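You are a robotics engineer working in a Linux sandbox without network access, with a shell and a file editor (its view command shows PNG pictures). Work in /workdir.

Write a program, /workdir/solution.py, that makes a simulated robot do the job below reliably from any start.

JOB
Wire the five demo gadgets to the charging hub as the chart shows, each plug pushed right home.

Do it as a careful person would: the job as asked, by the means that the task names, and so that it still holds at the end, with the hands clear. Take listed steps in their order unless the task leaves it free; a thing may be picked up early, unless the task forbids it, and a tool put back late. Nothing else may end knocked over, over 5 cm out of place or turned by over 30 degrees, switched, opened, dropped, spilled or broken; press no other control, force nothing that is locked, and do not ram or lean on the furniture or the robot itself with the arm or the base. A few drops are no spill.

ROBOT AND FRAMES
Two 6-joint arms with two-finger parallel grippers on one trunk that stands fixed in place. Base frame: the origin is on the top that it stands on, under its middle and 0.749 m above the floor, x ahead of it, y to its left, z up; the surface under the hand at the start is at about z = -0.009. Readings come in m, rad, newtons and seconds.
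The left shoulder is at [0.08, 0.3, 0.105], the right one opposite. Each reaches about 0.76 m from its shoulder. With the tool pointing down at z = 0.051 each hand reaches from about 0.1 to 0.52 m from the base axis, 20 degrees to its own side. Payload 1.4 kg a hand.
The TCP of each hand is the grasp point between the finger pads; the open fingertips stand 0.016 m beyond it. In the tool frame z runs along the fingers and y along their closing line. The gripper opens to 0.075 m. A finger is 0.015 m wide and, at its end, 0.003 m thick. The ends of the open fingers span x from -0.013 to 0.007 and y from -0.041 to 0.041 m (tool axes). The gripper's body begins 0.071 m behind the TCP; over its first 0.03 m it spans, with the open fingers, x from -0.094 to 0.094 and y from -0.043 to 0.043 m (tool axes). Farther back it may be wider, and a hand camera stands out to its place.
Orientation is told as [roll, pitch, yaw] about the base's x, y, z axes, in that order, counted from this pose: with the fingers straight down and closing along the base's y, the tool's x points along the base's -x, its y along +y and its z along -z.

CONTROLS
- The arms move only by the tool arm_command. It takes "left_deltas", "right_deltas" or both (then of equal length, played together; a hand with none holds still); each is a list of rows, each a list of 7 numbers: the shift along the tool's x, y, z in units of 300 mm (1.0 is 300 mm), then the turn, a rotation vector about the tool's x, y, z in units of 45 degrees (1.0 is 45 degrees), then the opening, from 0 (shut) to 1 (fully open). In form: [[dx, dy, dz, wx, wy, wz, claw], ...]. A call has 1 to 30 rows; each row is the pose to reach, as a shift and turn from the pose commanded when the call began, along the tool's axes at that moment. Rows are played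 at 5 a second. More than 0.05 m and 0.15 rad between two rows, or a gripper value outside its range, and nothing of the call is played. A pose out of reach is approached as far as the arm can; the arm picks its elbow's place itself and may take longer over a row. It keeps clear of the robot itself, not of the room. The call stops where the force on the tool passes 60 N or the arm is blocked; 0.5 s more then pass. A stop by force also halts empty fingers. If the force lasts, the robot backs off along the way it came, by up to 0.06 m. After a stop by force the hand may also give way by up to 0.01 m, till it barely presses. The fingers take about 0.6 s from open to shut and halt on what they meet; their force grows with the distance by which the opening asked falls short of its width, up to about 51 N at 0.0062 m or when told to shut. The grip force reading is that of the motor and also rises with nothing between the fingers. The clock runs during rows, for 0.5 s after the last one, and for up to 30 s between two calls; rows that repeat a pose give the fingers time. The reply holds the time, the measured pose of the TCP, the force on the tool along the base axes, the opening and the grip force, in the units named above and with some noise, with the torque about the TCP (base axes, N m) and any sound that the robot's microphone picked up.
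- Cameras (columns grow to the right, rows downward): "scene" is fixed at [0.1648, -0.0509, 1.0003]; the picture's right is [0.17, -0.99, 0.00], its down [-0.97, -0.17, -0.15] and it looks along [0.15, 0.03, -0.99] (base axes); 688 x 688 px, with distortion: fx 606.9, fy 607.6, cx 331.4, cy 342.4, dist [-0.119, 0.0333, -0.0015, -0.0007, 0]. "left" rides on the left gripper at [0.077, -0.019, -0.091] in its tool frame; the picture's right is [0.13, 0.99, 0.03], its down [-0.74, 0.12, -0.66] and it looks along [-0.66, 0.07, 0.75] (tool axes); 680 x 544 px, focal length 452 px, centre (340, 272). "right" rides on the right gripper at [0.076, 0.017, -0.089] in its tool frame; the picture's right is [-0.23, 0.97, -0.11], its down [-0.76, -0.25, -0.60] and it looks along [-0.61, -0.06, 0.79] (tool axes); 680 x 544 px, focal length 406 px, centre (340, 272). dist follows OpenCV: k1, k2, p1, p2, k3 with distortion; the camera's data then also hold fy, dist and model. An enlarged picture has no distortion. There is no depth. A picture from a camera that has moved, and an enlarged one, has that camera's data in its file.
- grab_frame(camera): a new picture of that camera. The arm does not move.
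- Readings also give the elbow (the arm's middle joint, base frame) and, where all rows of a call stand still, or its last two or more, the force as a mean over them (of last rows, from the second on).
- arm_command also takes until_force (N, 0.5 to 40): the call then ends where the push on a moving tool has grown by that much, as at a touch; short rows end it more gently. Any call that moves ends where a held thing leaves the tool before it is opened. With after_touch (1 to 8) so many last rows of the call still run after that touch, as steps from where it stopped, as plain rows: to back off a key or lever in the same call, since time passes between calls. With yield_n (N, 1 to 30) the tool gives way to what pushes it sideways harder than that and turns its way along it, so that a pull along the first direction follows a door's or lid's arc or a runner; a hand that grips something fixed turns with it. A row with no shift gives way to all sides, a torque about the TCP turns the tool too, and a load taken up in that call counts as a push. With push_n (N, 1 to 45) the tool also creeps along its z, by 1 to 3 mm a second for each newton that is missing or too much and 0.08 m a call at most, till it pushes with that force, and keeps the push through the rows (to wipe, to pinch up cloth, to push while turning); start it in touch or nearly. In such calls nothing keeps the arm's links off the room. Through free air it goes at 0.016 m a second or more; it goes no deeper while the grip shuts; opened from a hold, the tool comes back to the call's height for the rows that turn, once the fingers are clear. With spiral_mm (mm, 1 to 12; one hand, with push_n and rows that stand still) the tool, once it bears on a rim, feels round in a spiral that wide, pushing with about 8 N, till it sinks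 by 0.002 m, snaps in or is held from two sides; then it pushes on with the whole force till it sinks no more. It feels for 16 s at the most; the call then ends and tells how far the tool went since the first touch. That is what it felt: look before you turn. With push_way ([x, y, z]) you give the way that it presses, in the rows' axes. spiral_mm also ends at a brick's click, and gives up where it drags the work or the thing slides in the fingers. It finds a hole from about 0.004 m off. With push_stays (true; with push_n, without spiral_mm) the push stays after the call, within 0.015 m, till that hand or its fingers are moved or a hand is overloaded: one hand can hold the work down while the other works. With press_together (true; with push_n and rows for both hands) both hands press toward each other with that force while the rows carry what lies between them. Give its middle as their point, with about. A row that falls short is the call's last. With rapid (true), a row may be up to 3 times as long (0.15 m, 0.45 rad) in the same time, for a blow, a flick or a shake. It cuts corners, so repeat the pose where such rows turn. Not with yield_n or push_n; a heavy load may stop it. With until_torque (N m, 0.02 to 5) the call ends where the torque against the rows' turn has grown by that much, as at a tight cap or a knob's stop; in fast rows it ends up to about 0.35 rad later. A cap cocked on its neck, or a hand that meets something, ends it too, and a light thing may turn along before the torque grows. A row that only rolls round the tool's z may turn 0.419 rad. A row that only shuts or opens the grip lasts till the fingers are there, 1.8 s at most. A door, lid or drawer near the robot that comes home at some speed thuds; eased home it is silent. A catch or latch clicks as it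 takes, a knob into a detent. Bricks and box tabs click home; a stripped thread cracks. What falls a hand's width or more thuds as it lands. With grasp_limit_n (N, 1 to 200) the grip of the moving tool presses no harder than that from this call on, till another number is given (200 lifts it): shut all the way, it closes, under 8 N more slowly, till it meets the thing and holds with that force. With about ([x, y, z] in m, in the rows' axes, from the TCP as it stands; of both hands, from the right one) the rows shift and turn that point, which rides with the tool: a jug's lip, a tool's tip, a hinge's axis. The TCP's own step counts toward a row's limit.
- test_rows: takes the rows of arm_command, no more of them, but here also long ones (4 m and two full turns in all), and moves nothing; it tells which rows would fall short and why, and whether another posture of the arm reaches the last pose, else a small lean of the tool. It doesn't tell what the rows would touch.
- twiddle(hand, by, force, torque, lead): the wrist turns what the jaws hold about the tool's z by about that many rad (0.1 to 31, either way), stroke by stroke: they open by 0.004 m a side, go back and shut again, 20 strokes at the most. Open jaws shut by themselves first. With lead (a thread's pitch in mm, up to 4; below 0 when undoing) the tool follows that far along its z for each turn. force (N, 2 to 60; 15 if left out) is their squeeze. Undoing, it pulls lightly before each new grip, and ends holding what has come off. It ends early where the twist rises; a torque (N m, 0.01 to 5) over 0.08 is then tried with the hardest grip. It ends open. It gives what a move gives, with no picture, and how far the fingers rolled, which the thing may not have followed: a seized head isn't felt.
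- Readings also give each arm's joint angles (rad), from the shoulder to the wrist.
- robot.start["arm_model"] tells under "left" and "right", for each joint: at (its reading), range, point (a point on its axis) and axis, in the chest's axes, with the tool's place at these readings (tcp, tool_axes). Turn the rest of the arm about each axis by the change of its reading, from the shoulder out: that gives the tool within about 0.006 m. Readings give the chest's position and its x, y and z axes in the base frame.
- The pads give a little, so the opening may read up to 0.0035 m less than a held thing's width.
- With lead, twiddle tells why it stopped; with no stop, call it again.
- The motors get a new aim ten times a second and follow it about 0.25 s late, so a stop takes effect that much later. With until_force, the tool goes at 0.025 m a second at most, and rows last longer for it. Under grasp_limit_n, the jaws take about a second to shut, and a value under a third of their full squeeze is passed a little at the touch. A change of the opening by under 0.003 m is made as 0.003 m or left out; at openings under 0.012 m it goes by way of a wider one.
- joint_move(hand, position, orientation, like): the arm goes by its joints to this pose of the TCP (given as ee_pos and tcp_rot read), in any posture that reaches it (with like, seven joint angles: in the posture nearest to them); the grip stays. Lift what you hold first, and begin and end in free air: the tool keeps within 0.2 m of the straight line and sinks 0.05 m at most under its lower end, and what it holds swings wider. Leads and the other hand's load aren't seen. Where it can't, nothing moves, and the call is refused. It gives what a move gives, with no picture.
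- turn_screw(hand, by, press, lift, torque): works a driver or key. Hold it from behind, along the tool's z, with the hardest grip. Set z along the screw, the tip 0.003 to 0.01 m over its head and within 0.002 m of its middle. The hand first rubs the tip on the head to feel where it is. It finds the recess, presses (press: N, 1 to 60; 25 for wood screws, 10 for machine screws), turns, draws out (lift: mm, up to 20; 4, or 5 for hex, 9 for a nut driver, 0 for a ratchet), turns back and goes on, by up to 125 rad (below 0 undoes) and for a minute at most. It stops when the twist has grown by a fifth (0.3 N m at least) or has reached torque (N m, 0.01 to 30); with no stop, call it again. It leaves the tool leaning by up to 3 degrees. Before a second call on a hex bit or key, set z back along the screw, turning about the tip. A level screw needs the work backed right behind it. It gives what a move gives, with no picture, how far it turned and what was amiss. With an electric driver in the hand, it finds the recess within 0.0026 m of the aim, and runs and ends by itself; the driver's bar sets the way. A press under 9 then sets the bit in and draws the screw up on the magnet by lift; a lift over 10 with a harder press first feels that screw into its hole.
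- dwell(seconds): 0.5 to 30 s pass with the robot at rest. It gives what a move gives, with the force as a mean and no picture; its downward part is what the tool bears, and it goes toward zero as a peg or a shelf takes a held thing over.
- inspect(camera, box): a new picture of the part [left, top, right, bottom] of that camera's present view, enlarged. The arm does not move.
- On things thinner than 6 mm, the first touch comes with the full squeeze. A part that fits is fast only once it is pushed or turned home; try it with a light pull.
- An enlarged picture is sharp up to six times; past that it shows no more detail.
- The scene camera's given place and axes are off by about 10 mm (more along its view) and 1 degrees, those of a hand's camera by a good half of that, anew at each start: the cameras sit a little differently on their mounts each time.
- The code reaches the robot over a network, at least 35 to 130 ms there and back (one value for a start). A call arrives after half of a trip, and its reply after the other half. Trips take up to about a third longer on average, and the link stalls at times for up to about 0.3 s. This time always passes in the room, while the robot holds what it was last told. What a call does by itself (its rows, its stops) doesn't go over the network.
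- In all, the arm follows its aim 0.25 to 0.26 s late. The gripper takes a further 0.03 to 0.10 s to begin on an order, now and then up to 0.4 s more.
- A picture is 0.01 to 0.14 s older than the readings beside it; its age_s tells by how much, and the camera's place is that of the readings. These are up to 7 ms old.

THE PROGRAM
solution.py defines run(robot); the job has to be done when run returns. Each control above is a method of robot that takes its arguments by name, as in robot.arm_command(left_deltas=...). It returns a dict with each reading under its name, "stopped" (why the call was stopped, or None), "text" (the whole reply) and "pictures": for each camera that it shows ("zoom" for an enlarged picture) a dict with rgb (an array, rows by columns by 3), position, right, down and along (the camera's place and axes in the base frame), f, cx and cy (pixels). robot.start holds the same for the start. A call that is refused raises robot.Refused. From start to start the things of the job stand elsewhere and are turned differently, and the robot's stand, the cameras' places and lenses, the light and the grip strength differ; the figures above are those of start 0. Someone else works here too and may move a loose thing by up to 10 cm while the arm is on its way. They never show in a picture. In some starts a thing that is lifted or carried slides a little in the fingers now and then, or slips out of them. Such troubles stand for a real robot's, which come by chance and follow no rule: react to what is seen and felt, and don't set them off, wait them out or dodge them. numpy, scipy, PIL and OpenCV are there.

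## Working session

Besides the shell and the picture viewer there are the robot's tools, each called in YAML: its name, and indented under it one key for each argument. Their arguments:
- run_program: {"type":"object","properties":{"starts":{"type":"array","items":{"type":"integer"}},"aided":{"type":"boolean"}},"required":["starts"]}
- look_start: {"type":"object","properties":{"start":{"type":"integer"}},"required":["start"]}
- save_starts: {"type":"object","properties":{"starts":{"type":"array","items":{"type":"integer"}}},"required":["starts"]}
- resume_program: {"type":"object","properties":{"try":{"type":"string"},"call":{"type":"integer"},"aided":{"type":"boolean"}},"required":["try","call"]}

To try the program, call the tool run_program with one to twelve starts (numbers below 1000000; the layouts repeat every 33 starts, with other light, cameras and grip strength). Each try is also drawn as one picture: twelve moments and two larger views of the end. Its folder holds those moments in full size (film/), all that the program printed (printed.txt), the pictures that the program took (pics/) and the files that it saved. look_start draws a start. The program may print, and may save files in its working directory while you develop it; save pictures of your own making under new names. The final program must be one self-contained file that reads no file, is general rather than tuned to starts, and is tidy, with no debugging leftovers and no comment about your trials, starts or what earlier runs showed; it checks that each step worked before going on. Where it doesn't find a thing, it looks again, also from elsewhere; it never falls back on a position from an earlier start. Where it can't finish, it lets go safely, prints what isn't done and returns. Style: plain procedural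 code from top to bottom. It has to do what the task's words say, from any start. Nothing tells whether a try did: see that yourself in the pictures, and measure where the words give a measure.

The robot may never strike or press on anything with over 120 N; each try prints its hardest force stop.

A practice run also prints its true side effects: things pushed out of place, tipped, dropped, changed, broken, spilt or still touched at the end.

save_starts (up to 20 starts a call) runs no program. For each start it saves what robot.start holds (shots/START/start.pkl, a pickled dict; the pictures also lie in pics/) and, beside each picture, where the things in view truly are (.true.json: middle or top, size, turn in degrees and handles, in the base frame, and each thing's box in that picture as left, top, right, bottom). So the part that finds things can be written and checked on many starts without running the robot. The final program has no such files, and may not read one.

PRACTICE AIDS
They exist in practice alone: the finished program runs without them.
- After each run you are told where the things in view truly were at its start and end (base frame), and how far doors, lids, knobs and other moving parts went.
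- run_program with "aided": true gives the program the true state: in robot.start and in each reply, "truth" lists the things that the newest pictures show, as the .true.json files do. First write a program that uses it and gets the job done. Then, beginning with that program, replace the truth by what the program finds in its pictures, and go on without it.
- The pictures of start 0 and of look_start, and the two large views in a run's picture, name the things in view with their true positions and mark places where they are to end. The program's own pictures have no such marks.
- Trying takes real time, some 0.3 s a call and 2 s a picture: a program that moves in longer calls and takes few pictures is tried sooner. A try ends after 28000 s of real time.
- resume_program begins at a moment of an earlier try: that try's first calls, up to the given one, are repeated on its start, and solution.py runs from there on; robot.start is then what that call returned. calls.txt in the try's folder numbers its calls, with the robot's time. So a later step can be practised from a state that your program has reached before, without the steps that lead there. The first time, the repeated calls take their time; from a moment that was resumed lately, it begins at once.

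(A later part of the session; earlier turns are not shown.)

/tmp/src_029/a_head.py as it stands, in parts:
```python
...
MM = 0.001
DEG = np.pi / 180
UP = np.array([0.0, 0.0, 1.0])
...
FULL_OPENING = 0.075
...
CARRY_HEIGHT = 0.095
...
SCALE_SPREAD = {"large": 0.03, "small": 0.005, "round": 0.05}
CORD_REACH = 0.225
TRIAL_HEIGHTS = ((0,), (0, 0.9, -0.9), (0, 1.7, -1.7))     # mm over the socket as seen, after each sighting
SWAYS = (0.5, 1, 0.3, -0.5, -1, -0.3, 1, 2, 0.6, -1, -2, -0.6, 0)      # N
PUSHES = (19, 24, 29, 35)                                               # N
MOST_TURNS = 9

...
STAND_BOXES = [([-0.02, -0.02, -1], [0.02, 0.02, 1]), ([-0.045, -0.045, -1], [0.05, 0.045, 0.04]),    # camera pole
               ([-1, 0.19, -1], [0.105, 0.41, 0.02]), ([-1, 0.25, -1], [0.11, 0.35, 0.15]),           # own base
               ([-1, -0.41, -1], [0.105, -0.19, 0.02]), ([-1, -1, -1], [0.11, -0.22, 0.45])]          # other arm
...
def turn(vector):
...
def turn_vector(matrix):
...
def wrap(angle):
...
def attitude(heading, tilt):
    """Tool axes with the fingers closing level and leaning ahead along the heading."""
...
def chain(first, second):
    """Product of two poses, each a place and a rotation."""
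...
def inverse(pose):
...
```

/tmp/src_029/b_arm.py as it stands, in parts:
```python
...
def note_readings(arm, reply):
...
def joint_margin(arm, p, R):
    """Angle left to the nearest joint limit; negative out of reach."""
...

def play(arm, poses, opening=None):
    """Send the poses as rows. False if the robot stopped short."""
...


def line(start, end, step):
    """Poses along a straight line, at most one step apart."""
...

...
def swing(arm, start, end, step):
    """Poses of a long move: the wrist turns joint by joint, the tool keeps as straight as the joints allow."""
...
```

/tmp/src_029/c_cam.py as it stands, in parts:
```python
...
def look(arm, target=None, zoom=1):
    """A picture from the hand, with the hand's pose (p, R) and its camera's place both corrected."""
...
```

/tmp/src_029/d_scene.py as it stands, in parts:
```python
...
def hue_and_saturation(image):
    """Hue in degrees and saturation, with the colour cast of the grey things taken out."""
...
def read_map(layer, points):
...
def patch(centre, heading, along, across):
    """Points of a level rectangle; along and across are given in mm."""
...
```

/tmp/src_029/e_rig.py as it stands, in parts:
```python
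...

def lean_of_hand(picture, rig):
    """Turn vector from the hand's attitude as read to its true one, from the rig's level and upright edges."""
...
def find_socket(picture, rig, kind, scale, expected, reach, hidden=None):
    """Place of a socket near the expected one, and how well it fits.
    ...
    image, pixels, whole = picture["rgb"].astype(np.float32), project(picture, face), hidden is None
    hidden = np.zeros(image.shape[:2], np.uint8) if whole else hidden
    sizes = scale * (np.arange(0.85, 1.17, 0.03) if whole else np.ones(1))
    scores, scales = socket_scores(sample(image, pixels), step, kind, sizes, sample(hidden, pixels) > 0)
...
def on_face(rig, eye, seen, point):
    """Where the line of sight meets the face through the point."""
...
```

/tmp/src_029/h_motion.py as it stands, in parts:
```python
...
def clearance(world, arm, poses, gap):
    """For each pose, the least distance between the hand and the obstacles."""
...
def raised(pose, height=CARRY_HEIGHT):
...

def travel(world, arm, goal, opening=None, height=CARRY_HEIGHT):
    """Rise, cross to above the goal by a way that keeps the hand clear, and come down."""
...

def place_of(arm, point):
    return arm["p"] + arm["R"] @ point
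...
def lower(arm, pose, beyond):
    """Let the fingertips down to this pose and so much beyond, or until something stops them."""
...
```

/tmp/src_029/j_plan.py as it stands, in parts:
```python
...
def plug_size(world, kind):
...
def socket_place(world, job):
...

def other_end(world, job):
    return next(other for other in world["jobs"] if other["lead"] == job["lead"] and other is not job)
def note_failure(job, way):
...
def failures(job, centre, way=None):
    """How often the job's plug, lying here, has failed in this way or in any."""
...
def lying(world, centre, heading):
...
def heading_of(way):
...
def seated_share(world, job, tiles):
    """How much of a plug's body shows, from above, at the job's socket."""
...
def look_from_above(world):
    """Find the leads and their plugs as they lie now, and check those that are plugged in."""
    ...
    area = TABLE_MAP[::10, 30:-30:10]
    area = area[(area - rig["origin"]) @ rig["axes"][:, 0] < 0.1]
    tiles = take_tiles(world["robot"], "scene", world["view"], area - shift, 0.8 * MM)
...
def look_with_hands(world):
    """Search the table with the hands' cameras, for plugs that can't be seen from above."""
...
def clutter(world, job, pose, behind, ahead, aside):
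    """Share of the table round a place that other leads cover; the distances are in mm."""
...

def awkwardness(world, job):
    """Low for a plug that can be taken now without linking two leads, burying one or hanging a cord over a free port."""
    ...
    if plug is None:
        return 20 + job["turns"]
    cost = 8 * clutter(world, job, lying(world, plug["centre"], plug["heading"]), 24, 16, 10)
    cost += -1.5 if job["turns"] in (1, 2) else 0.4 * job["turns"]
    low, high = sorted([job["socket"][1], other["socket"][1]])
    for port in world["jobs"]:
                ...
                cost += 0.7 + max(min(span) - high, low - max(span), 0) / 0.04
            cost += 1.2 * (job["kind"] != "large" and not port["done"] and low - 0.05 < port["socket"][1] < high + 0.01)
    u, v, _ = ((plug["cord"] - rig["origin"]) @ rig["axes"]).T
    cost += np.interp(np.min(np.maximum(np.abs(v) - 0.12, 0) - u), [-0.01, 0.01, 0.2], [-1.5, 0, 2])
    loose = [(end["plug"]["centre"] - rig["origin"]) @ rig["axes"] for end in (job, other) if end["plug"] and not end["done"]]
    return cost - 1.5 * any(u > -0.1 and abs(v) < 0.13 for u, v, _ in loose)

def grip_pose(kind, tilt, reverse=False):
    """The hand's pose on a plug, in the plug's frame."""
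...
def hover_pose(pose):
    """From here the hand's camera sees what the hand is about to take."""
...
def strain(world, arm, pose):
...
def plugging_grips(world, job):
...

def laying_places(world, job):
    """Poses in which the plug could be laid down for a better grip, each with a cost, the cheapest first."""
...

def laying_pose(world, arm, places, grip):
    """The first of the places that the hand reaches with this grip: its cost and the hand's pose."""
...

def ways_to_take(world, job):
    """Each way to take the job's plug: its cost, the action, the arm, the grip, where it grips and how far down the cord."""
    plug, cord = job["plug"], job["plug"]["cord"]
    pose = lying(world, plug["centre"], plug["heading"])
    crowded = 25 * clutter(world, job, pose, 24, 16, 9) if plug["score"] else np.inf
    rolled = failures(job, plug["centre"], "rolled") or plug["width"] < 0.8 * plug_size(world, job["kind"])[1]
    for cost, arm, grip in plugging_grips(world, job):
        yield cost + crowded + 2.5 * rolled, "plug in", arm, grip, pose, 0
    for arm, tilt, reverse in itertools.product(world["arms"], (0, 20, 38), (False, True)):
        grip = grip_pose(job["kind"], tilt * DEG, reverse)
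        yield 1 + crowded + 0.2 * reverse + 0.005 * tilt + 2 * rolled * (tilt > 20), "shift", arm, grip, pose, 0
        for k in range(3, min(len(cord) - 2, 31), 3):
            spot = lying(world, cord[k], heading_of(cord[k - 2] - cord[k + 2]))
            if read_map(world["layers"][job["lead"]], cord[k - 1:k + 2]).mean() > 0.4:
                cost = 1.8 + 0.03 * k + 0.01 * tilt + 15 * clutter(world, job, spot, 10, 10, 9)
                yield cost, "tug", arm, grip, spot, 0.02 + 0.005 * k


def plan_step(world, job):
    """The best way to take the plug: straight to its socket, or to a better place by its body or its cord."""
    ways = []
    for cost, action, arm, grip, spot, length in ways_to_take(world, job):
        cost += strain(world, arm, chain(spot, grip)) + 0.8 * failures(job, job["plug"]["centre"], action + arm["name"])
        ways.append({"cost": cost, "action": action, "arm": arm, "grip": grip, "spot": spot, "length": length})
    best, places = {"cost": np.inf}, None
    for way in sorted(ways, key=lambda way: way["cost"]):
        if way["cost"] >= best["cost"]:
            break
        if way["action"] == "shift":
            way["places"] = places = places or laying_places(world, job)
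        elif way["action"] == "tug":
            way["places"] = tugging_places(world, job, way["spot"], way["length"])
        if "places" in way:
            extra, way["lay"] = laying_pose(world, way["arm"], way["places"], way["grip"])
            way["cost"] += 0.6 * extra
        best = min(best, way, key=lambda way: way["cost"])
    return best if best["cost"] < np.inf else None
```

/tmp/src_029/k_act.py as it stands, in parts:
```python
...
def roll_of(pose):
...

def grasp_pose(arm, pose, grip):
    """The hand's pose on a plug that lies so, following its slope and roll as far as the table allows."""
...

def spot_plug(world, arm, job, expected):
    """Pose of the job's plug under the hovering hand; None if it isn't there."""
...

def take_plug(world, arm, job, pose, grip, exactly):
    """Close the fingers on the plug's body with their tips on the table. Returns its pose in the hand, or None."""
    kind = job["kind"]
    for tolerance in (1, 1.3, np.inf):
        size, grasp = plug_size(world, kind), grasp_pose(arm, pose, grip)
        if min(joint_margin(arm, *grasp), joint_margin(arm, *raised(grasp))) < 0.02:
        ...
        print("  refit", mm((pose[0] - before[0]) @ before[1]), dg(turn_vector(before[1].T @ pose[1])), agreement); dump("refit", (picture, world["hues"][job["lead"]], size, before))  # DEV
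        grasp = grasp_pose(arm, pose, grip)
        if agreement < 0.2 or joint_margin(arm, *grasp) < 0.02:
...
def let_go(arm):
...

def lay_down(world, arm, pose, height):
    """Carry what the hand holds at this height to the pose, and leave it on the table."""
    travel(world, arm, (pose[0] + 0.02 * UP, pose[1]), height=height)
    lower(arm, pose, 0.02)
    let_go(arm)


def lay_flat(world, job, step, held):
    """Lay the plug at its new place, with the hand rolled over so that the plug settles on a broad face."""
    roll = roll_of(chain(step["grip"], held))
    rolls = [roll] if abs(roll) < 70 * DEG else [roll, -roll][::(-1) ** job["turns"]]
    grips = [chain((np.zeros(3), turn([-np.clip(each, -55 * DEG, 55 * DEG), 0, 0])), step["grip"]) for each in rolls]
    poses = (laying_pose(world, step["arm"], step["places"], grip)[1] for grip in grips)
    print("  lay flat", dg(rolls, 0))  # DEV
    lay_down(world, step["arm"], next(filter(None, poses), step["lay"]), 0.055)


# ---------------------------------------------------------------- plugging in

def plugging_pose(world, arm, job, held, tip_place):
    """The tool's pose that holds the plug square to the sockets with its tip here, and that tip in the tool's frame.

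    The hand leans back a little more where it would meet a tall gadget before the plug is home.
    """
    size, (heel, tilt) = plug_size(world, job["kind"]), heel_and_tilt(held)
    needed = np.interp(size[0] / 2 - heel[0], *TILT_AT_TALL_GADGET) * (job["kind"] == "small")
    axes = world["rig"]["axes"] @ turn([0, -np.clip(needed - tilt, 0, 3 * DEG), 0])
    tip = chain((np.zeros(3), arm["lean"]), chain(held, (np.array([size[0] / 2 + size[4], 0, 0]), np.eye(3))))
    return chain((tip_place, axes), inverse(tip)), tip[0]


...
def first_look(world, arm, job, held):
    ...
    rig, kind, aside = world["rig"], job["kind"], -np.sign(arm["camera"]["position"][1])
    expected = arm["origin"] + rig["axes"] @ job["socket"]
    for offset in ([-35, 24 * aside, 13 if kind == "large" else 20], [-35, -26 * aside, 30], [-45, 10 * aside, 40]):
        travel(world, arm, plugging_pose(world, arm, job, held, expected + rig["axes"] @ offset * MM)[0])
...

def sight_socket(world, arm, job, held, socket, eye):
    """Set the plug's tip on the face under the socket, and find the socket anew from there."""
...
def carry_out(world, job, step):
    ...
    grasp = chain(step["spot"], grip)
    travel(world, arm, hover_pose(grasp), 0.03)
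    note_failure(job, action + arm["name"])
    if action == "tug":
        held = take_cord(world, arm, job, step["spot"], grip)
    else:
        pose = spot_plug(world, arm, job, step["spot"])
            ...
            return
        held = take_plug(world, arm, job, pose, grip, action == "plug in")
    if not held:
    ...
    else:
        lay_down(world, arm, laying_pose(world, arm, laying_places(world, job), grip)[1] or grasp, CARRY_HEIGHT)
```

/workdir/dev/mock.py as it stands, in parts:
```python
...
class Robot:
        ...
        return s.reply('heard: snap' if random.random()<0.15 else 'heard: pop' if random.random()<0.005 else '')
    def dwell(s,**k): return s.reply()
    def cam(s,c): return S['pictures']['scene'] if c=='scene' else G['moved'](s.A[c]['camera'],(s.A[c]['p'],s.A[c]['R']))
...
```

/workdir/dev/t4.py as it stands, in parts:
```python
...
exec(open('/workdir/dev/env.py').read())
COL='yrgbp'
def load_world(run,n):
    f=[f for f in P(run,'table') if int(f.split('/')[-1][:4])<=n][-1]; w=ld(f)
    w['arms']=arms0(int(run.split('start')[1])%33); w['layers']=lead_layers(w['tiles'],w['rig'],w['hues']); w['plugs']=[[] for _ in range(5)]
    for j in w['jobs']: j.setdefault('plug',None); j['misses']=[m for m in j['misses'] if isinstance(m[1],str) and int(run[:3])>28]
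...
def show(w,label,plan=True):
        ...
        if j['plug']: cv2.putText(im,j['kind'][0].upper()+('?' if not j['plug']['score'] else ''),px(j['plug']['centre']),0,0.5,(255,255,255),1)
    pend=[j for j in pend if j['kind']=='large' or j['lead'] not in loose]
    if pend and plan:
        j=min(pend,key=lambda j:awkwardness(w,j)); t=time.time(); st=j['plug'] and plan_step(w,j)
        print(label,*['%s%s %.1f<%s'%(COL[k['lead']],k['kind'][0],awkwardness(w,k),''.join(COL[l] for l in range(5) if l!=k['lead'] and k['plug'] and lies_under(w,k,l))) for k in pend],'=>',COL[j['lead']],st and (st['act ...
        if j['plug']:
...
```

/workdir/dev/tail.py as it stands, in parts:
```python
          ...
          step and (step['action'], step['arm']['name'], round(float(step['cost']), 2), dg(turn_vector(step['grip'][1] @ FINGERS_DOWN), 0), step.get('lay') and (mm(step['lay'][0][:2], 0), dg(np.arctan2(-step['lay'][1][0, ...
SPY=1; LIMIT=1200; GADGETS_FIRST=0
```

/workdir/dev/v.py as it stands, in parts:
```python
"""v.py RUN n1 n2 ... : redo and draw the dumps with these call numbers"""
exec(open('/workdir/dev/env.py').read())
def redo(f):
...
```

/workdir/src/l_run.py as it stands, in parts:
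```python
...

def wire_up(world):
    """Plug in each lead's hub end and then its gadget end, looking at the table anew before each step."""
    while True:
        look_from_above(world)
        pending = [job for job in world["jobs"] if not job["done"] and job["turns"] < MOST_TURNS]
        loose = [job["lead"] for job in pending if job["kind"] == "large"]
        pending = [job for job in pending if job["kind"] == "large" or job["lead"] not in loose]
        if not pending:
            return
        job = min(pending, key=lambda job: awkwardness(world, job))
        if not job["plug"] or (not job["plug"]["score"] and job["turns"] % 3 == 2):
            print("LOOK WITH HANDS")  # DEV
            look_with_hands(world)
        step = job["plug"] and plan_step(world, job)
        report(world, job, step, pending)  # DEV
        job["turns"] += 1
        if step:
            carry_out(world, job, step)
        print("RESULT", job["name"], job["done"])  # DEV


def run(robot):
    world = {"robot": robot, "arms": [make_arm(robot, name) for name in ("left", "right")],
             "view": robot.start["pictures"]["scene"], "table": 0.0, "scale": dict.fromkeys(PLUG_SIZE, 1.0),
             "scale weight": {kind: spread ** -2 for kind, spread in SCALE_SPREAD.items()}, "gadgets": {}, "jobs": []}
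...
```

View /tmp/v.png

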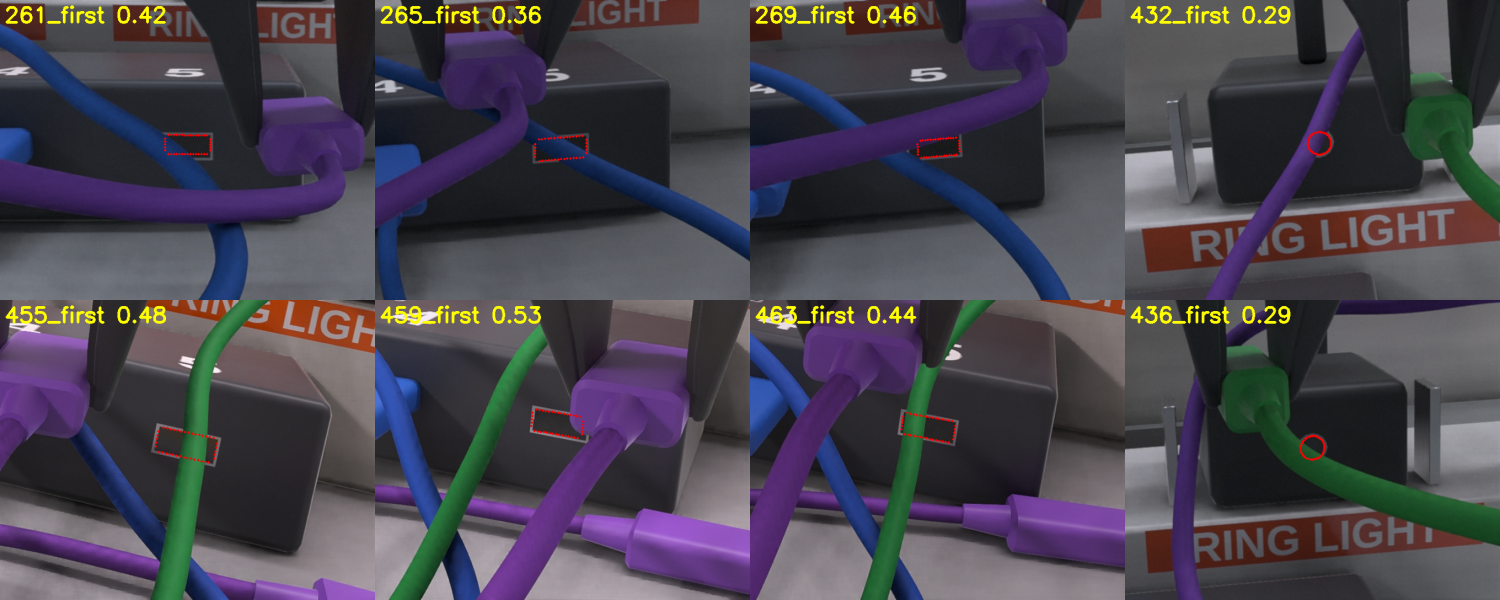

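```bash
cd /workdir && cat > /tmp/a.py <<'E'
exec(open('/workdir/dev/env.py').read())
# --- arm
between('b_arm.py','def play(arm','def line(start','''def as_rows(arm, poses):
    """The arguments that send the arm through these poses."""
    p0, R0 = arm["aim"]
    rows = [np.r_[R0.T @ (p - p0) / 0.3, turn_vector(R0.T @ R) / (45 * DEG), arm["opening"] / FULL_OPENING].tolist()
            for p, R in poses]
    return {arm["name"] + "_deltas": rows}


def can_follow(arm, poses):
    some = poses[::-(len(poses) // 30 + 1)][::-1]
    return arm["name"] + " hand would fall short" not in arm["robot"].test_rows(**as_rows(arm, some))["text"]


def play(arm, poses, opening=None):
    """Move through the poses. False if the robot stopped short."""
    if opening is not None:
        arm["opening"] = opening
    for first in range(0, len(poses), 30):
        part = poses[first:first + 30]
        reply = arm["robot"].arm_command(**as_rows(arm, part))
        note_readings(arm, reply)
        if reply["stopped"] or "out of reach" in reply["text"]:
            print("STOPPED", [l[l.find("("):][:70] for l in reply["text"].splitlines() if "stopped" in l or "out of reach" in l], mm(arm["p"], 0))  # DEV
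            arm["aim"] = arm["p"], arm["R"]
            return False
        arm["aim"] = part[-1]
    return True


''')
between('h_motion.py','def travel(world','def place_of','''def routes(world, arm, goal, height=CARRY_HEIGHT):
    """Ways that rise, cross to above the goal and come down; the one that keeps the hand clearest first."""
    start, end = raised(arm["aim"], height), raised(goal, height)
    middle = np.array([0.26, 0.1 * arm["side"], 0.0])
    inward = [(p + np.clip(middle - p, -0.06, 0.06) * [1, 1, 0], R) for p, R in (start, end)]
    ways = []
    for stops in ([], inward[:1], inward[1:], inward, [(p + 0.04 * UP, R) for p, R in inward]):
        points = [start] + stops + [end]
        poses = [pose for a, b in zip(points, points[1:]) for pose in swing(arm, a, b, 0.035)]
        if min(joint_margin(arm, *pose) for pose in poses) > 0 or not stops:
            tight = np.maximum(0.03 - clearance(world, arm, poses, arm["gap"]), 0)
            ways.append((tight.max() + 0.002 * len(stops), poses))
    if min(r[0] for r in ways) > 0.028: print("TIGHT ROUTE", mm([r[0] for r in ways]))  # DEV
    ways.sort(key=lambda way: way[0])
    return [line(arm["aim"], start, 0.025) + across + line(end, goal, 0.02)
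            for tight, across in ways if tight <= max(ways[0][0], 0.028)]


def travel(world, arm, goal, opening=None, height=CARRY_HEIGHT):
    ways = routes(world, arm, goal, height)
    return play(arm, next((way for way in ways if can_follow(arm, way)), ways[0]), opening)


def park(world, arm):
    """Take the hand out to its own side, clear of the table and of the view from above."""
    goal = np.array([0.17, 0.5 * arm["side"], 0.15]), attitude(0.5 * arm["side"], 0.2)
    for height in (CARRY_HEIGHT, 0.13, 0.16):
        if np.linalg.norm(arm["p"] - goal[0]) > 0.03:
            travel(world, arm, goal, height=height)
            if np.linalg.norm(arm["p"] - goal[0]) > 0.015:
                print("PARK OFF", mm(arm["p"] - goal[0]))  # DEV
                arm["aim"] = arm["p"], arm["R"]


''')
sub('a_head.py','([-1, 0.25, -1], [0.11, 0.35, 0.15]), ','([-1, 0.25, -1], [0.13, 0.35, 0.15]), ')
sub('a_head.py','MOST_TURNS = 9','MOST_TURNS = 14')
sub('a_head.py','CORD_REACH = 0.225\n','CORD_REACH = 0.225\nCORD_ROUND_CORNER = 0.33                           # its length, were its bend drawn out to a sharp corner\n')
# --- planner
between('j_plan.py','def laying_places(world','def laying_pose(world','''def cord_pull(world, job, centre):
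    """The heading to which its stiff cord turns a plug that is laid here, and a cost for slack or twist in the cord."""
    rig, plug, other = world["rig"], job["plug"], other_end(world, job)
    if not other["done"]:
        way = centre - plug["cord"][:21][-1]
        return heading_of(way), 8 * max(0.11 - np.linalg.norm(way), 0)
    tail = socket_place(world, other) - 0.035 * rig["axes"][:, 0]
    (u, v, _), side = (centre - tail) @ rig["axes"], (plug["centre"] - tail) @ rig["axes"][:, 1]
    corner = (CORD_ROUND_CORNER ** 2 - u * u - v * v) / (2 * (CORD_ROUND_CORNER + u))
    twist = 20 * min(abs(side), 0.06) * (side * v < 0)
    return rig["heading"] + np.arctan2(v, u + corner), 6 * max(0.16 - np.hypot(u, v), 0) + twist


def laying_places(world, job):
    """Poses in which the plug could be laid down for a better grip, each with a cost, the cheapest first."""
    rig, plug, places = world["rig"], job["plug"], []
    for centre in patch(rig["origin"], rig["heading"], np.arange(-75, -230, -25), np.arange(-275, 276, 25)).reshape(-1, 3):
        natural, cost = cord_pull(world, job, centre)
        cost += 3 * np.linalg.norm(centre - plug["centre"]) + 0.4 * failures(job, centre)
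        for heading in rig["heading"] + np.arange(-120, 121, 20) * DEG:
            pose, bend = lying(world, centre, heading), abs(wrap(heading - natural))
            if centre[0] > 0.13 and bend < 1.4 and cord_reaches(world, job, pose[0] - 0.035 * pose[1][:, 0], 0.025):
                crowded = 15 * clutter(world, job, pose, 30, 26, 20) + 3 * clutter(world, job, pose, 130, -30, 16)
                places.append((cost + crowded + 1.2 * max(bend - 0.25, 0), pose))
    places.sort(key=lambda place: place[0])
    grips = plugging_grips(world, job)
    limit = 0.8 + min(cost for cost, _, _ in grips)

    def handy(p, R):
        return any(all(cost + strain(world, arm, chain((p, R @ turn(UP * off)), grip)) < limit for off in (-0.3, 0.3))
                   for cost, arm, grip in grips)

    if not its_turn(world, job):
        return places
    chosen = list(itertools.islice((place for place in places if handy(*place[1])), 120))
    return chosen + [(3 + cost, pose) for cost, pose in places[::3] if np.linalg.norm(pose[0] - plug["centre"]) > 0.06]


def tugging_places(world, job, spot, length):
    """Poses to which the cord, held so far from the plug, could be drawn to free it; with costs, the cheapest first."""
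    rig, centre, places = world["rig"], job["plug"]["centre"], []
    for angle, distance in itertools.product(np.arange(-80, 81, 20) * DEG, (0.04, 0.07, 0.11, 0.16)):
        heading = heading_of(centre - spot[0]) + angle
        landing, end = (lying(world, centre - far * turn(UP * heading)[:, 0], heading) for far in (distance, distance + length))
        u, v, _ = (landing[0] - rig["origin"]) @ rig["axes"]
        astray = max(u + 0.08, 0) + max(0.15 - landing[0][0], 0) + max(abs(v) - 0.22, 0)
        if end[0][0] > 0.08 and abs(end[0][1]) < 0.36 and cord_reaches(world, job, end[0], length - 0.03):
            cost = 0.3 * abs(angle) + 2 * distance + 20 * astray + 12 * clutter(world, job, landing, 40, 20, 16)
            places.append((cost, (end[0], spot[1])))
    return sorted(places, key=lambda place: place[0])


''')
between('j_plan.py','def ways_to_take(world',None,'''def ways_to_take(world, job):
    """Each way to take the job's plug: its cost, the action, the arm, the grip, where it grips and how far down the cord."""
    plug, cord = job["plug"], job["plug"]["cord"]
    pose = lying(world, plug["centre"], plug["heading"])
    crowded = 25 * clutter(world, job, pose, 24, 16, 9) if plug["score"] else np.inf
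    rolled = failures(job, plug["centre"], "rolled") or plug["width"] < 0.8 * plug_size(world, job["kind"])[1]
    if its_turn(world, job):
        for cost, arm, grip in plugging_grips(world, job):
            yield cost + crowded + 2.5 * rolled, "plug in", arm, grip, pose, 0
    holds = [(1 + crowded, "shift", pose, 0)]
    for k in range(3, min(len(cord) - 2, 55), 3):
        spot = lying(world, cord[k], heading_of(cord[k - 2] - cord[k + 2]))
        if read_map(world["layers"][job["lead"]], cord[k - 1:k + 2]).mean() > 0.4:
            holds.append((2 + 0.03 * k + 15 * clutter(world, job, spot, 10, 10, 9), "tug", spot, 0.02 + 0.005 * k))
    for tilt, reverse, roll in itertools.product((0, 20, 38), (False, True), (0, 12, -12, 21, -21)):
        grip, rolling = grip_pose(job["kind"], tilt * DEG, reverse), turn([roll * DEG, 0, 0])
        unusual = 0.1 * reverse + 0.006 * tilt + 0.03 * abs(roll) + 2 * rolled * (tilt > 20)
        for arm, (cost, action, (p, R), length) in itertools.product(world["arms"], holds):
            yield cost + unusual, action, arm, grip, (p, R @ rolling), length


def plan_step(world, job):
    """The best way to take the plug: straight to its socket, or to a better place by its body or its cord."""
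    best, places = {"cost": np.inf}, {}
    for cost, action, arm, grip, spot, length in sorted(ways_to_take(world, job), key=lambda way: way[0]):
        if cost >= best["cost"]:
            break
        step, poses = {"action": action, "arm": arm, "grip": grip, "spot": spot}, [chain(spot, grip)]
        cost += strain(world, arm, poses[0]) + 0.8 * failures(job, job["plug"]["centre"], action + arm["name"])
        if action != "plug in" and cost < best["cost"]:
            if length not in places:
                places[length] = tugging_places(world, job, spot, length) if length else laying_places(world, job)
            extra, step["lay"] = laying_pose(world, arm, places[length], grip)
            cost, poses, step["places"] = cost + 0.6 * extra, poses + [step["lay"]], places[length]
        if cost < best["cost"] and all(any(can_follow(arm, way) for way in routes(world, arm, (p - 0.008 * UP, R)))
                                       for p, R in poses):
            best = dict(step, cost=cost)
    return best if best["cost"] < np.inf else None
''')
sub('j_plan.py','def awkwardness(world, job):','''def its_turn(world, job):
    """A lead's hub end goes in before its gadget end."""
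    other = other_end(world, job)
    return job["kind"] == "large" or other["done"] or other["turns"] >= MOST_TURNS


def hemmed_in(world, job):
    """Whether the plug lies so near the hub or the gadgets that leads plugged in there would bury it."""
    if not job["plug"] or job["turns"] > 3:
        return False
    u, v, _ = (job["plug"]["centre"] - world["rig"]["origin"]) @ world["rig"]["axes"]
    return u > -0.055 and abs(v) < 0.28


def awkwardness(world, job):''')
sub('j_plan.py','''            cost += 1.2 * (job["kind"] != "large" and not port["done"] and low - 0.05 < port["socket"][1] < high + 0.01)
''','''            if job["kind"] != "large" and not port["done"]:
                cost += np.interp(port["socket"][1], [low - 0.07, low, high, high + 0.01], [0, 3, 3, 0])
''')
sub('j_plan.py','''    return cost - 1.5 * any(u > -0.1 and abs(v) < 0.13 for u, v, _ in loose)''','''    return cost - 1.5 * any(u > -0.1 and abs(v) < 0.13 for u, v, _ in loose) - 3 * hemmed_in(world, job)''')
between('l_run.py','def wire_up(world','def run(robot','''def wire_up(world):
    """Plug in one plug after another, looking at the table anew before each step."""
    while True:
        look_from_above(world)
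        pending = [job for job in world["jobs"] if not job["done"] and job["turns"] < MOST_TURNS
                   and (its_turn(world, job) or hemmed_in(world, job))]
        if not pending:
            return
        for job in sorted(pending, key=lambda job: awkwardness(world, job)):
            if not job["plug"] or (not job["plug"]["score"] and job["turns"] % 3 == 2):
                print("LOOK WITH HANDS")  # DEV
                look_with_hands(world)
            step = job["plug"] and plan_step(world, job)
            if step:
                break
            print("NO PLAN", job["name"])  # DEV
        report(world, job, step, pending)  # DEV
        job["turns"] += 1 if step else 3
        if step:
            carry_out(world, job, step)
        print("RESULT", job["name"], job["done"])  # DEV


''')
# --- acts
between('k_act.py','def grasp_pose(arm','def spot_plug','''def grasp_pose(step, pose):
    """The hand's pose on a plug that lies so, following its slope and roll as far as the table and the plan allow."""
    roll, slope, heading = Rotation.from_matrix(pose[1]).as_euler("xyz")
    planned = roll_of(step["spot"])
    roll = planned if abs(planned) > DEG else np.clip(roll, -22 * DEG, 22 * DEG) * (abs(roll) < 62 * DEG)
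    R = Rotation.from_euler("xyz", [roll, np.clip(slope, -3 * DEG, 10 * DEG), heading]).as_matrix()
    p, R = chain((pose[0], R), step["grip"])
    return p - step["arm"]["overreach"] * np.cross(R[:, 1], UP), R


''')
sub('k_act.py','''def take_plug(world, arm, job, pose, grip, exactly):
    """Close the fingers on the plug's body with their tips on the table. Returns its pose in the hand, or None."""
    kind = job["kind"]
''','''def take_plug(world, job, step, pose):
    """Close the fingers on the plug's body with their tips on the table. Returns its pose in the hand, or None."""
    arm, grip, exactly, kind = step["arm"], step["grip"], step["action"] == "plug in", job["kind"]
''')
sub('k_act.py','size, grasp = plug_size(world, kind), grasp_pose(arm, pose, grip)','size, grasp = plug_size(world, kind), grasp_pose(step, pose)')
sub('k_act.py','        grasp = grasp_pose(arm, pose, grip)','        grasp = grasp_pose(step, pose)')
sub('k_act.py','take_plug(world, arm, job, pose, grip, action == "plug in")','take_plug(world, job, step, pose)')
between('k_act.py','def lay_down(world','# ---------------------------------------------------------------- plugging in','''def lay_down(world, arm, pose, height):
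    """Carry what the hand holds at this height to the pose, and leave it on the table."""
    if travel(world, arm, (pose[0] + 0.02 * UP, pose[1]), height=height):
        lower(arm, pose, 0.02)
    let_go(arm)


def lay_plug(world, arm, pose, grip, height):
    """Lay a plug down from behind, so that its cord trails in line with it."""
    ahead = chain(pose, inverse(grip))[1][:, 0]
    starts = [(pose[0] - run * ahead + 0.03 * UP, pose[1]) for run in (0.07, 0.05, 0.03)]
    start = next((start for start in starts if strain(world, arm, start) < 0.7), None)
    if start:
        travel(world, arm, start, height=height)
    lay_down(world, arm, pose, 0.03 if start else height)


def lay_flat(world, job, step, held):
    """Lay the plug at its new place, with the hand rolled over so that the plug settles on a broad face."""
    arm, roll = step["arm"], roll_of(chain(step["grip"], held))
    rolls = [] if abs(roll) < 70 * DEG else [55, -55][::(-1) ** job["turns"]]
    for angle in rolls + [0]:
        grip = chain((np.zeros(3), turn([angle * DEG, 0, 0])), step["grip"])
        pose = laying_pose(world, arm, step["places"], grip)[1]
        if pose:
            print("  lay flat", angle)  # DEV
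            return lay_plug(world, arm, pose, grip, 0.055)


''')
sub('k_act.py','''        lay_flat(world, job, step, held)
''','''        lay_flat(world, job, step, held)
        job["misses"] = [miss for miss in job["misses"] if miss[1] != "rolled"]
''')
sub('k_act.py','lay_down(world, arm, laying_pose(world, arm, laying_places(world, job), grip)[1] or grasp, CARRY_HEIGHT)','lay_plug(world, arm, laying_pose(world, arm, laying_places(world, job), grip)[1] or grasp, grip, CARRY_HEIGHT)')
sub('k_act.py','''    travel(world, arm, hover_pose(grasp), 0.03)
    note_failure(job, action + arm["name"])
''','''    note_failure(job, action + arm["name"])
    if not travel(world, arm, hover_pose(grasp), 0.03):
        return
''')
# --- sockets behind cords
sub('e_rig.py','''    hidden = np.zeros(image.shape[:2], np.uint8) if whole else hidden
''','''    hidden = cord_mask(picture) if whole else hidden | cord_mask(picture)
''')
sub('e_rig.py','def lean_of_hand(picture','''def cord_mask(picture):
    """Where cords and plugs, or other broad and vivid things, are in a close picture."""
    image = cv2.GaussianBlur(picture["rgb"], (0, 0), 1.5)
    vivid = (hue_and_saturation(image)[1] > 0.35).astype(np.uint8)
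    count, labels, stats, _ = cv2.connectedComponentsWithStats(vivid)
    long = stats[:, [cv2.CC_STAT_WIDTH, cv2.CC_STAT_HEIGHT]].max(1) > 0.1 * picture["f"]
    return cv2.dilate(vivid * long[labels], np.ones((7, 7)))


def lean_of_hand(picture''')
between('k_act.py','    expected = arm["origin"] + rig["axes"] @ job["socket"]\n    for offset','def sight_socket','''    expected, best = arm["origin"] + rig["axes"] @ job["socket"], (0.62, None, None)
    for offset in ([-35, 24 * aside, 13 if kind == "large" else 20], [-35, -26 * aside, 30], [-45, 10 * aside, 40],
                   [-30, 40 * aside, 25]):
        travel(world, arm, plugging_pose(world, arm, job, held, expected + rig["axes"] @ offset * MM)[0])
        take_lean(arm, rig)
        seen = held_plug(world, arm, job, held)
        if seen is None and arm["gap"] < 0.006:
            break
        picture = look(arm, expected, 3.5)
        socket, score = find_socket(picture, rig, kind, world["scale"][kind], expected, 0.017)
        print("  socket", mm((socket - expected) @ rig["axes"]), round(float(score), 2)); dump("first", (picture, rig, kind, world["scale"][kind], expected))  # DEV
        confirmed = best[1] is not None and np.linalg.norm(((socket - best[1]) @ rig["axes"])[1:]) < 0.006
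        best = max(best, (score, socket, picture["position"]), key=lambda sighting: sighting[0])
        if seen and (best[0] > 0.75 or confirmed):
            return (seen, *best[1:])
    return (seen, *best[1:]) if best[1] is not None else (None, None, None)


''')
E
python3 /tmp/a.py && cat > /tmp/a.py <<'E'
exec(open('/workdir/dev/env.py').read())
import re
for r in sorted(glob.glob('runs/029_start*')):
    L=open(r+'/out.txt').read()
    for f in P(r[5:],'first'):
        n=int(f.split('/')[-1][:4]); m=re.search(r'\[%d \d+\] +socket (\[.*\]) (\S+)'%n,L)
        pic,rig,kind,sc,e=ld(f); s,score=find_socket(pic,rig,kind,sc,e,0.017)
        if score<0.85 or float(m[2])<0.85: print(r[9:],n,kind,m[1],m[2],'->',mm((s-e)@rig['axes']),round(float(score),2))
E
python3 /tmp/a.py
```

```text
start17 261 large [36.2 0.9 -7.3] 0.42 -> [-0.7, 0.8, 0.8] 0.67
start17 265 large [-5.1 1.3 2.1] 0.36 -> [-1.3, 0.4, 0.8] 0.62
start17 269 large [36.8 -3.1 -13.5] 0.46 -> [7.8, -0.6, -2.7] 0.63
start17 432 round [21.4 -1.7 -3.8] 0.29 -> [13.6, -1.6, -1.7] 0.59
start17 436 round [4.1 -1.2 -0.8] 0.29 -> [-3.1, 0.4, 1.2] 0.62
start18 457 large [0.9 -0 1.8] 0.38 -> [1.1, 0.0, 1.8] 0.65
start25 121 large [6.9 2.5 8.7] 0.32 -> [-10.3, 2.5, -0.8] 0.51
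start25 455 large [1.9 -0.3 0.6] 0.48 -> [2.1, -0.3, 0.5] 0.72
start25 459 large [10.6 4.3 1.6] 0.53 -> [3.2, 1.7, 4.3] 0.75
start25 463 large [4.2 2.9 2.8] 0.44 -> [4.8, 2.9, 2.5] 0.69
start25 688 large [-3.2 1.6 0.1] 0.89 -> [-0.4, 2.7, -0.8] 0.83
start5 800 small [32 18.5 -18.6] 0.46 -> [-15.1, -15.4, -4.2] 0.61
start5 821 small [-0.3 -1.5 6.8] 0.58 -> [2.7, -1.1, 6.3] 0.71
```

```bash
cd /workdir && cat > /tmp/a.py <<'E'
exec(open('/workdir/dev/env.py').read())
sub('k_act.py','(0.62, None, None)','(0.63, None, None)')
sub('k_act.py','''        confirmed = best[1]''','''        if score < 0.8:
            socket = on_face(rig, picture["position"], socket, expected)
        confirmed = best[1]''')
t='/workdir/dev/t4.py'
sub(t,"COL='yrgbp'","COL='yrgbp'\ncan_follow=lambda *a:True")
sub(t,"pend=[j for j in pend if j['kind']=='large' or j['lead'] not in loose]","pend=[j for j in pend if its_turn(w,j) or hemmed_in(w,j)]")
sub(t,"w['arms']=arms0(int(run.split('start')[1])%33);","w['arms']=[dict(a,aim=(np.array([0.17,0.5*a['side'],0.15]),attitude(0.5*a['side'],0.2)),gap=0.03) for a in arms0(int(run.split('start')[1])%33)];")
sub(t,"round(float(st['cost']),2))","round(float(st['cost']),2),dg(roll_of(st['spot'])))")
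sub(t,",'seat',[round(float(seated_share(w,k,w['tiles'])),2) for k in w['jobs'] if k['done']]","")
sub('/workdir/dev/mock.py',"    def dwell(","    def test_rows(s,**k):\n        (n,rows),=k.items(); assert 1<=len(rows)<=30\n        return {'text':n[:-7]+' hand would fall short' if random.random()<0.05 else 'ok'}\n    def dwell(")
E
python3 /tmp/a.py; python3 dev/t4.py 029_start31 35 208 029_start0 34 597 029_start2 36 287 2>&1 | cut -c1-170
```

```text
31 35 yl -1.0< rl 1.9< gl -3.5< bl -0.6< bs 0.5< pl 1.6< => g ('shift', 'left', 2.12, -21.0) 1.6
31 208 yr -0.2< rl 1.9< gl -2.5< bs 4.3< pl 1.6< => g ('shift', 'left', 2.07, -21.0) 1.2
0 34 yl -3.4< rl 1.8< gl -3.7< gr 1.4< bl 1.0< pl -0.6<b => g ('tug', 'right', 3.86, -12.0) 1.5
0 597 gl 3.8<yrbp gr -3.1<yrbp bs 4.8<p ps 2.9< => g ('shift', 'right', 1.24, 0.0) 0.6
2 36 yl -0.7<g rl 5.7<p gl -3.0< bl 2.8<yg bs 3.9<yg pl 1.9< => g ('plug in', 'right', 0.95, 0.0) 0.2
2 287 yr 6.9<gp rl 2.0< bl 4.0<ygp bs 1.0<ygp ps 0.6< => p ('tug', 'right', 2.69, 0.0) 0.7
```

View /tmp/v.png

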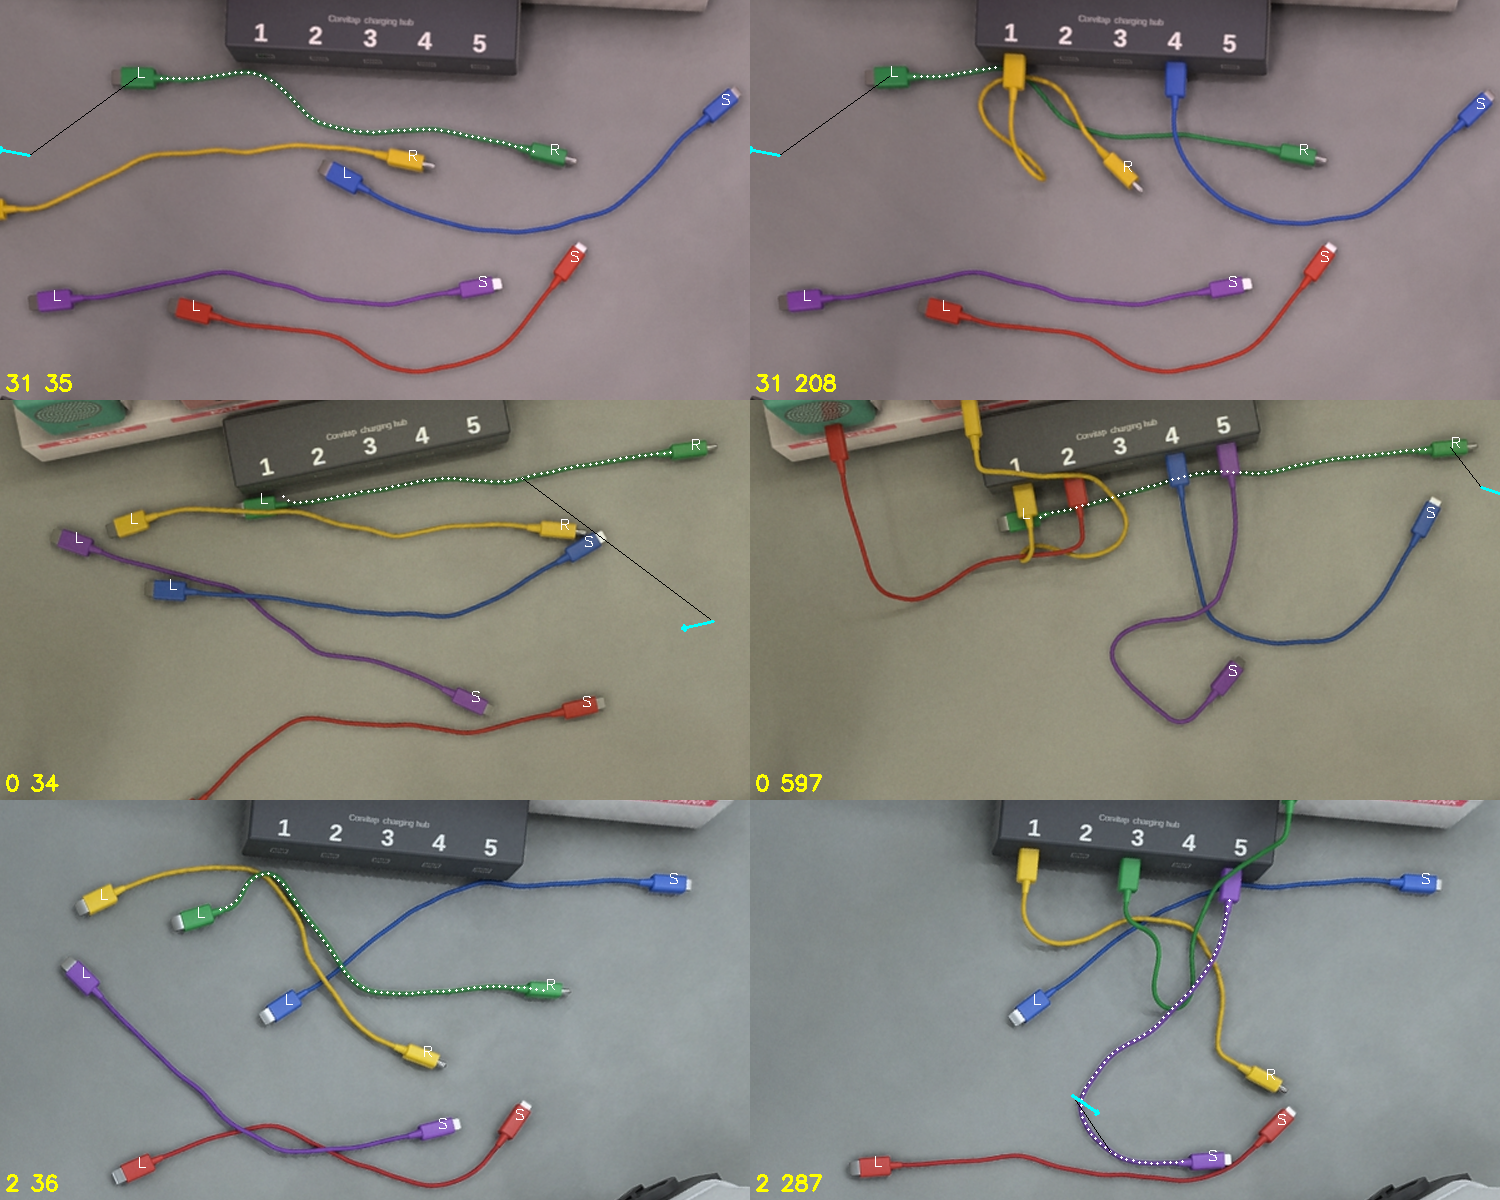

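```bash
cd /workdir && cat > /tmp/a.py <<'E'
exec(open('/workdir/dev/env.py').read())
sub('j_plan.py','''        return 20 + job["turns"]
''','''        return 20 + job["turns"]
    if not its_turn(world, job):
        return -3.2
''')
sub('j_plan.py','''    if not its_turn(world, job):
        return places
''','''    if not its_turn(world, job):
        return [(cost, pose) for cost, pose in places if in_rig(world, pose[0])[0] < -0.09]
''')
sub('j_plan.py','abs(end[0][1]) < 0.36','abs(in_rig(world, end[0])[1]) < 0.3')
sub('j_plan.py','def other_end(world','''def in_rig(world, points):
    return (points - world["rig"]["origin"]) @ world["rig"]["axes"]


def other_end(world''')
sub('j_plan.py','(job["plug"]["centre"] - world["rig"]["origin"]) @ world["rig"]["axes"]','in_rig(world, job["plug"]["centre"])')
sub('j_plan.py','((plug["cord"] - rig["origin"]) @ rig["axes"]).T','in_rig(world, plug["cord"]).T')
sub('j_plan.py','(end["plug"]["centre"] - rig["origin"]) @ rig["axes"] for','in_rig(world, end["plug"]["centre"]) for')
sub('j_plan.py','    rig, plug, other = world["rig"], job["plug"], other_end(world, job)\n    if plug is None:','    plug, other = job["plug"], other_end(world, job)\n    if plug is None:')
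sub('j_plan.py','(landing[0] - rig["origin"]) @ rig["axes"]','in_rig(world, landing[0])')
sub('j_plan.py','rig, centre, places = world["rig"], job["plug"]["centre"], []','centre, places = job["plug"]["centre"], []')
sub('j_plan.py','area[(area - rig["origin"]) @ rig["axes"][:, 0] < 0.1]','area[in_rig(world, area)[..., 0] < 0.1]')
sub('b_arm.py','''        reply = arm["robot"].arm_command(**as_rows(arm, part))
''','''        try:
            reply = arm["robot"].arm_command(**as_rows(arm, part))
        except arm["robot"].Refused:
            print("STOPPED refused")  # DEV
            return False
''')
sub('k_act.py','''        let_go(arm)
    else:
        lay_plug(''','''        let_go(arm)
    elif arm["gap"] > 0.0005:
        lay_plug(''')
E
python3 /tmp/a.py; sed -i 's/LIMIT=1200/LIMIT=1400/' dev/tail.py; ./build.sh && python3 dev/mock.py 1 && cp -r src /tmp/src_031
```

```text
716
      1 Not 1.
      2 Not 3.
      2 Not 5.
     73 RESULT False
      6 RESULT True
```

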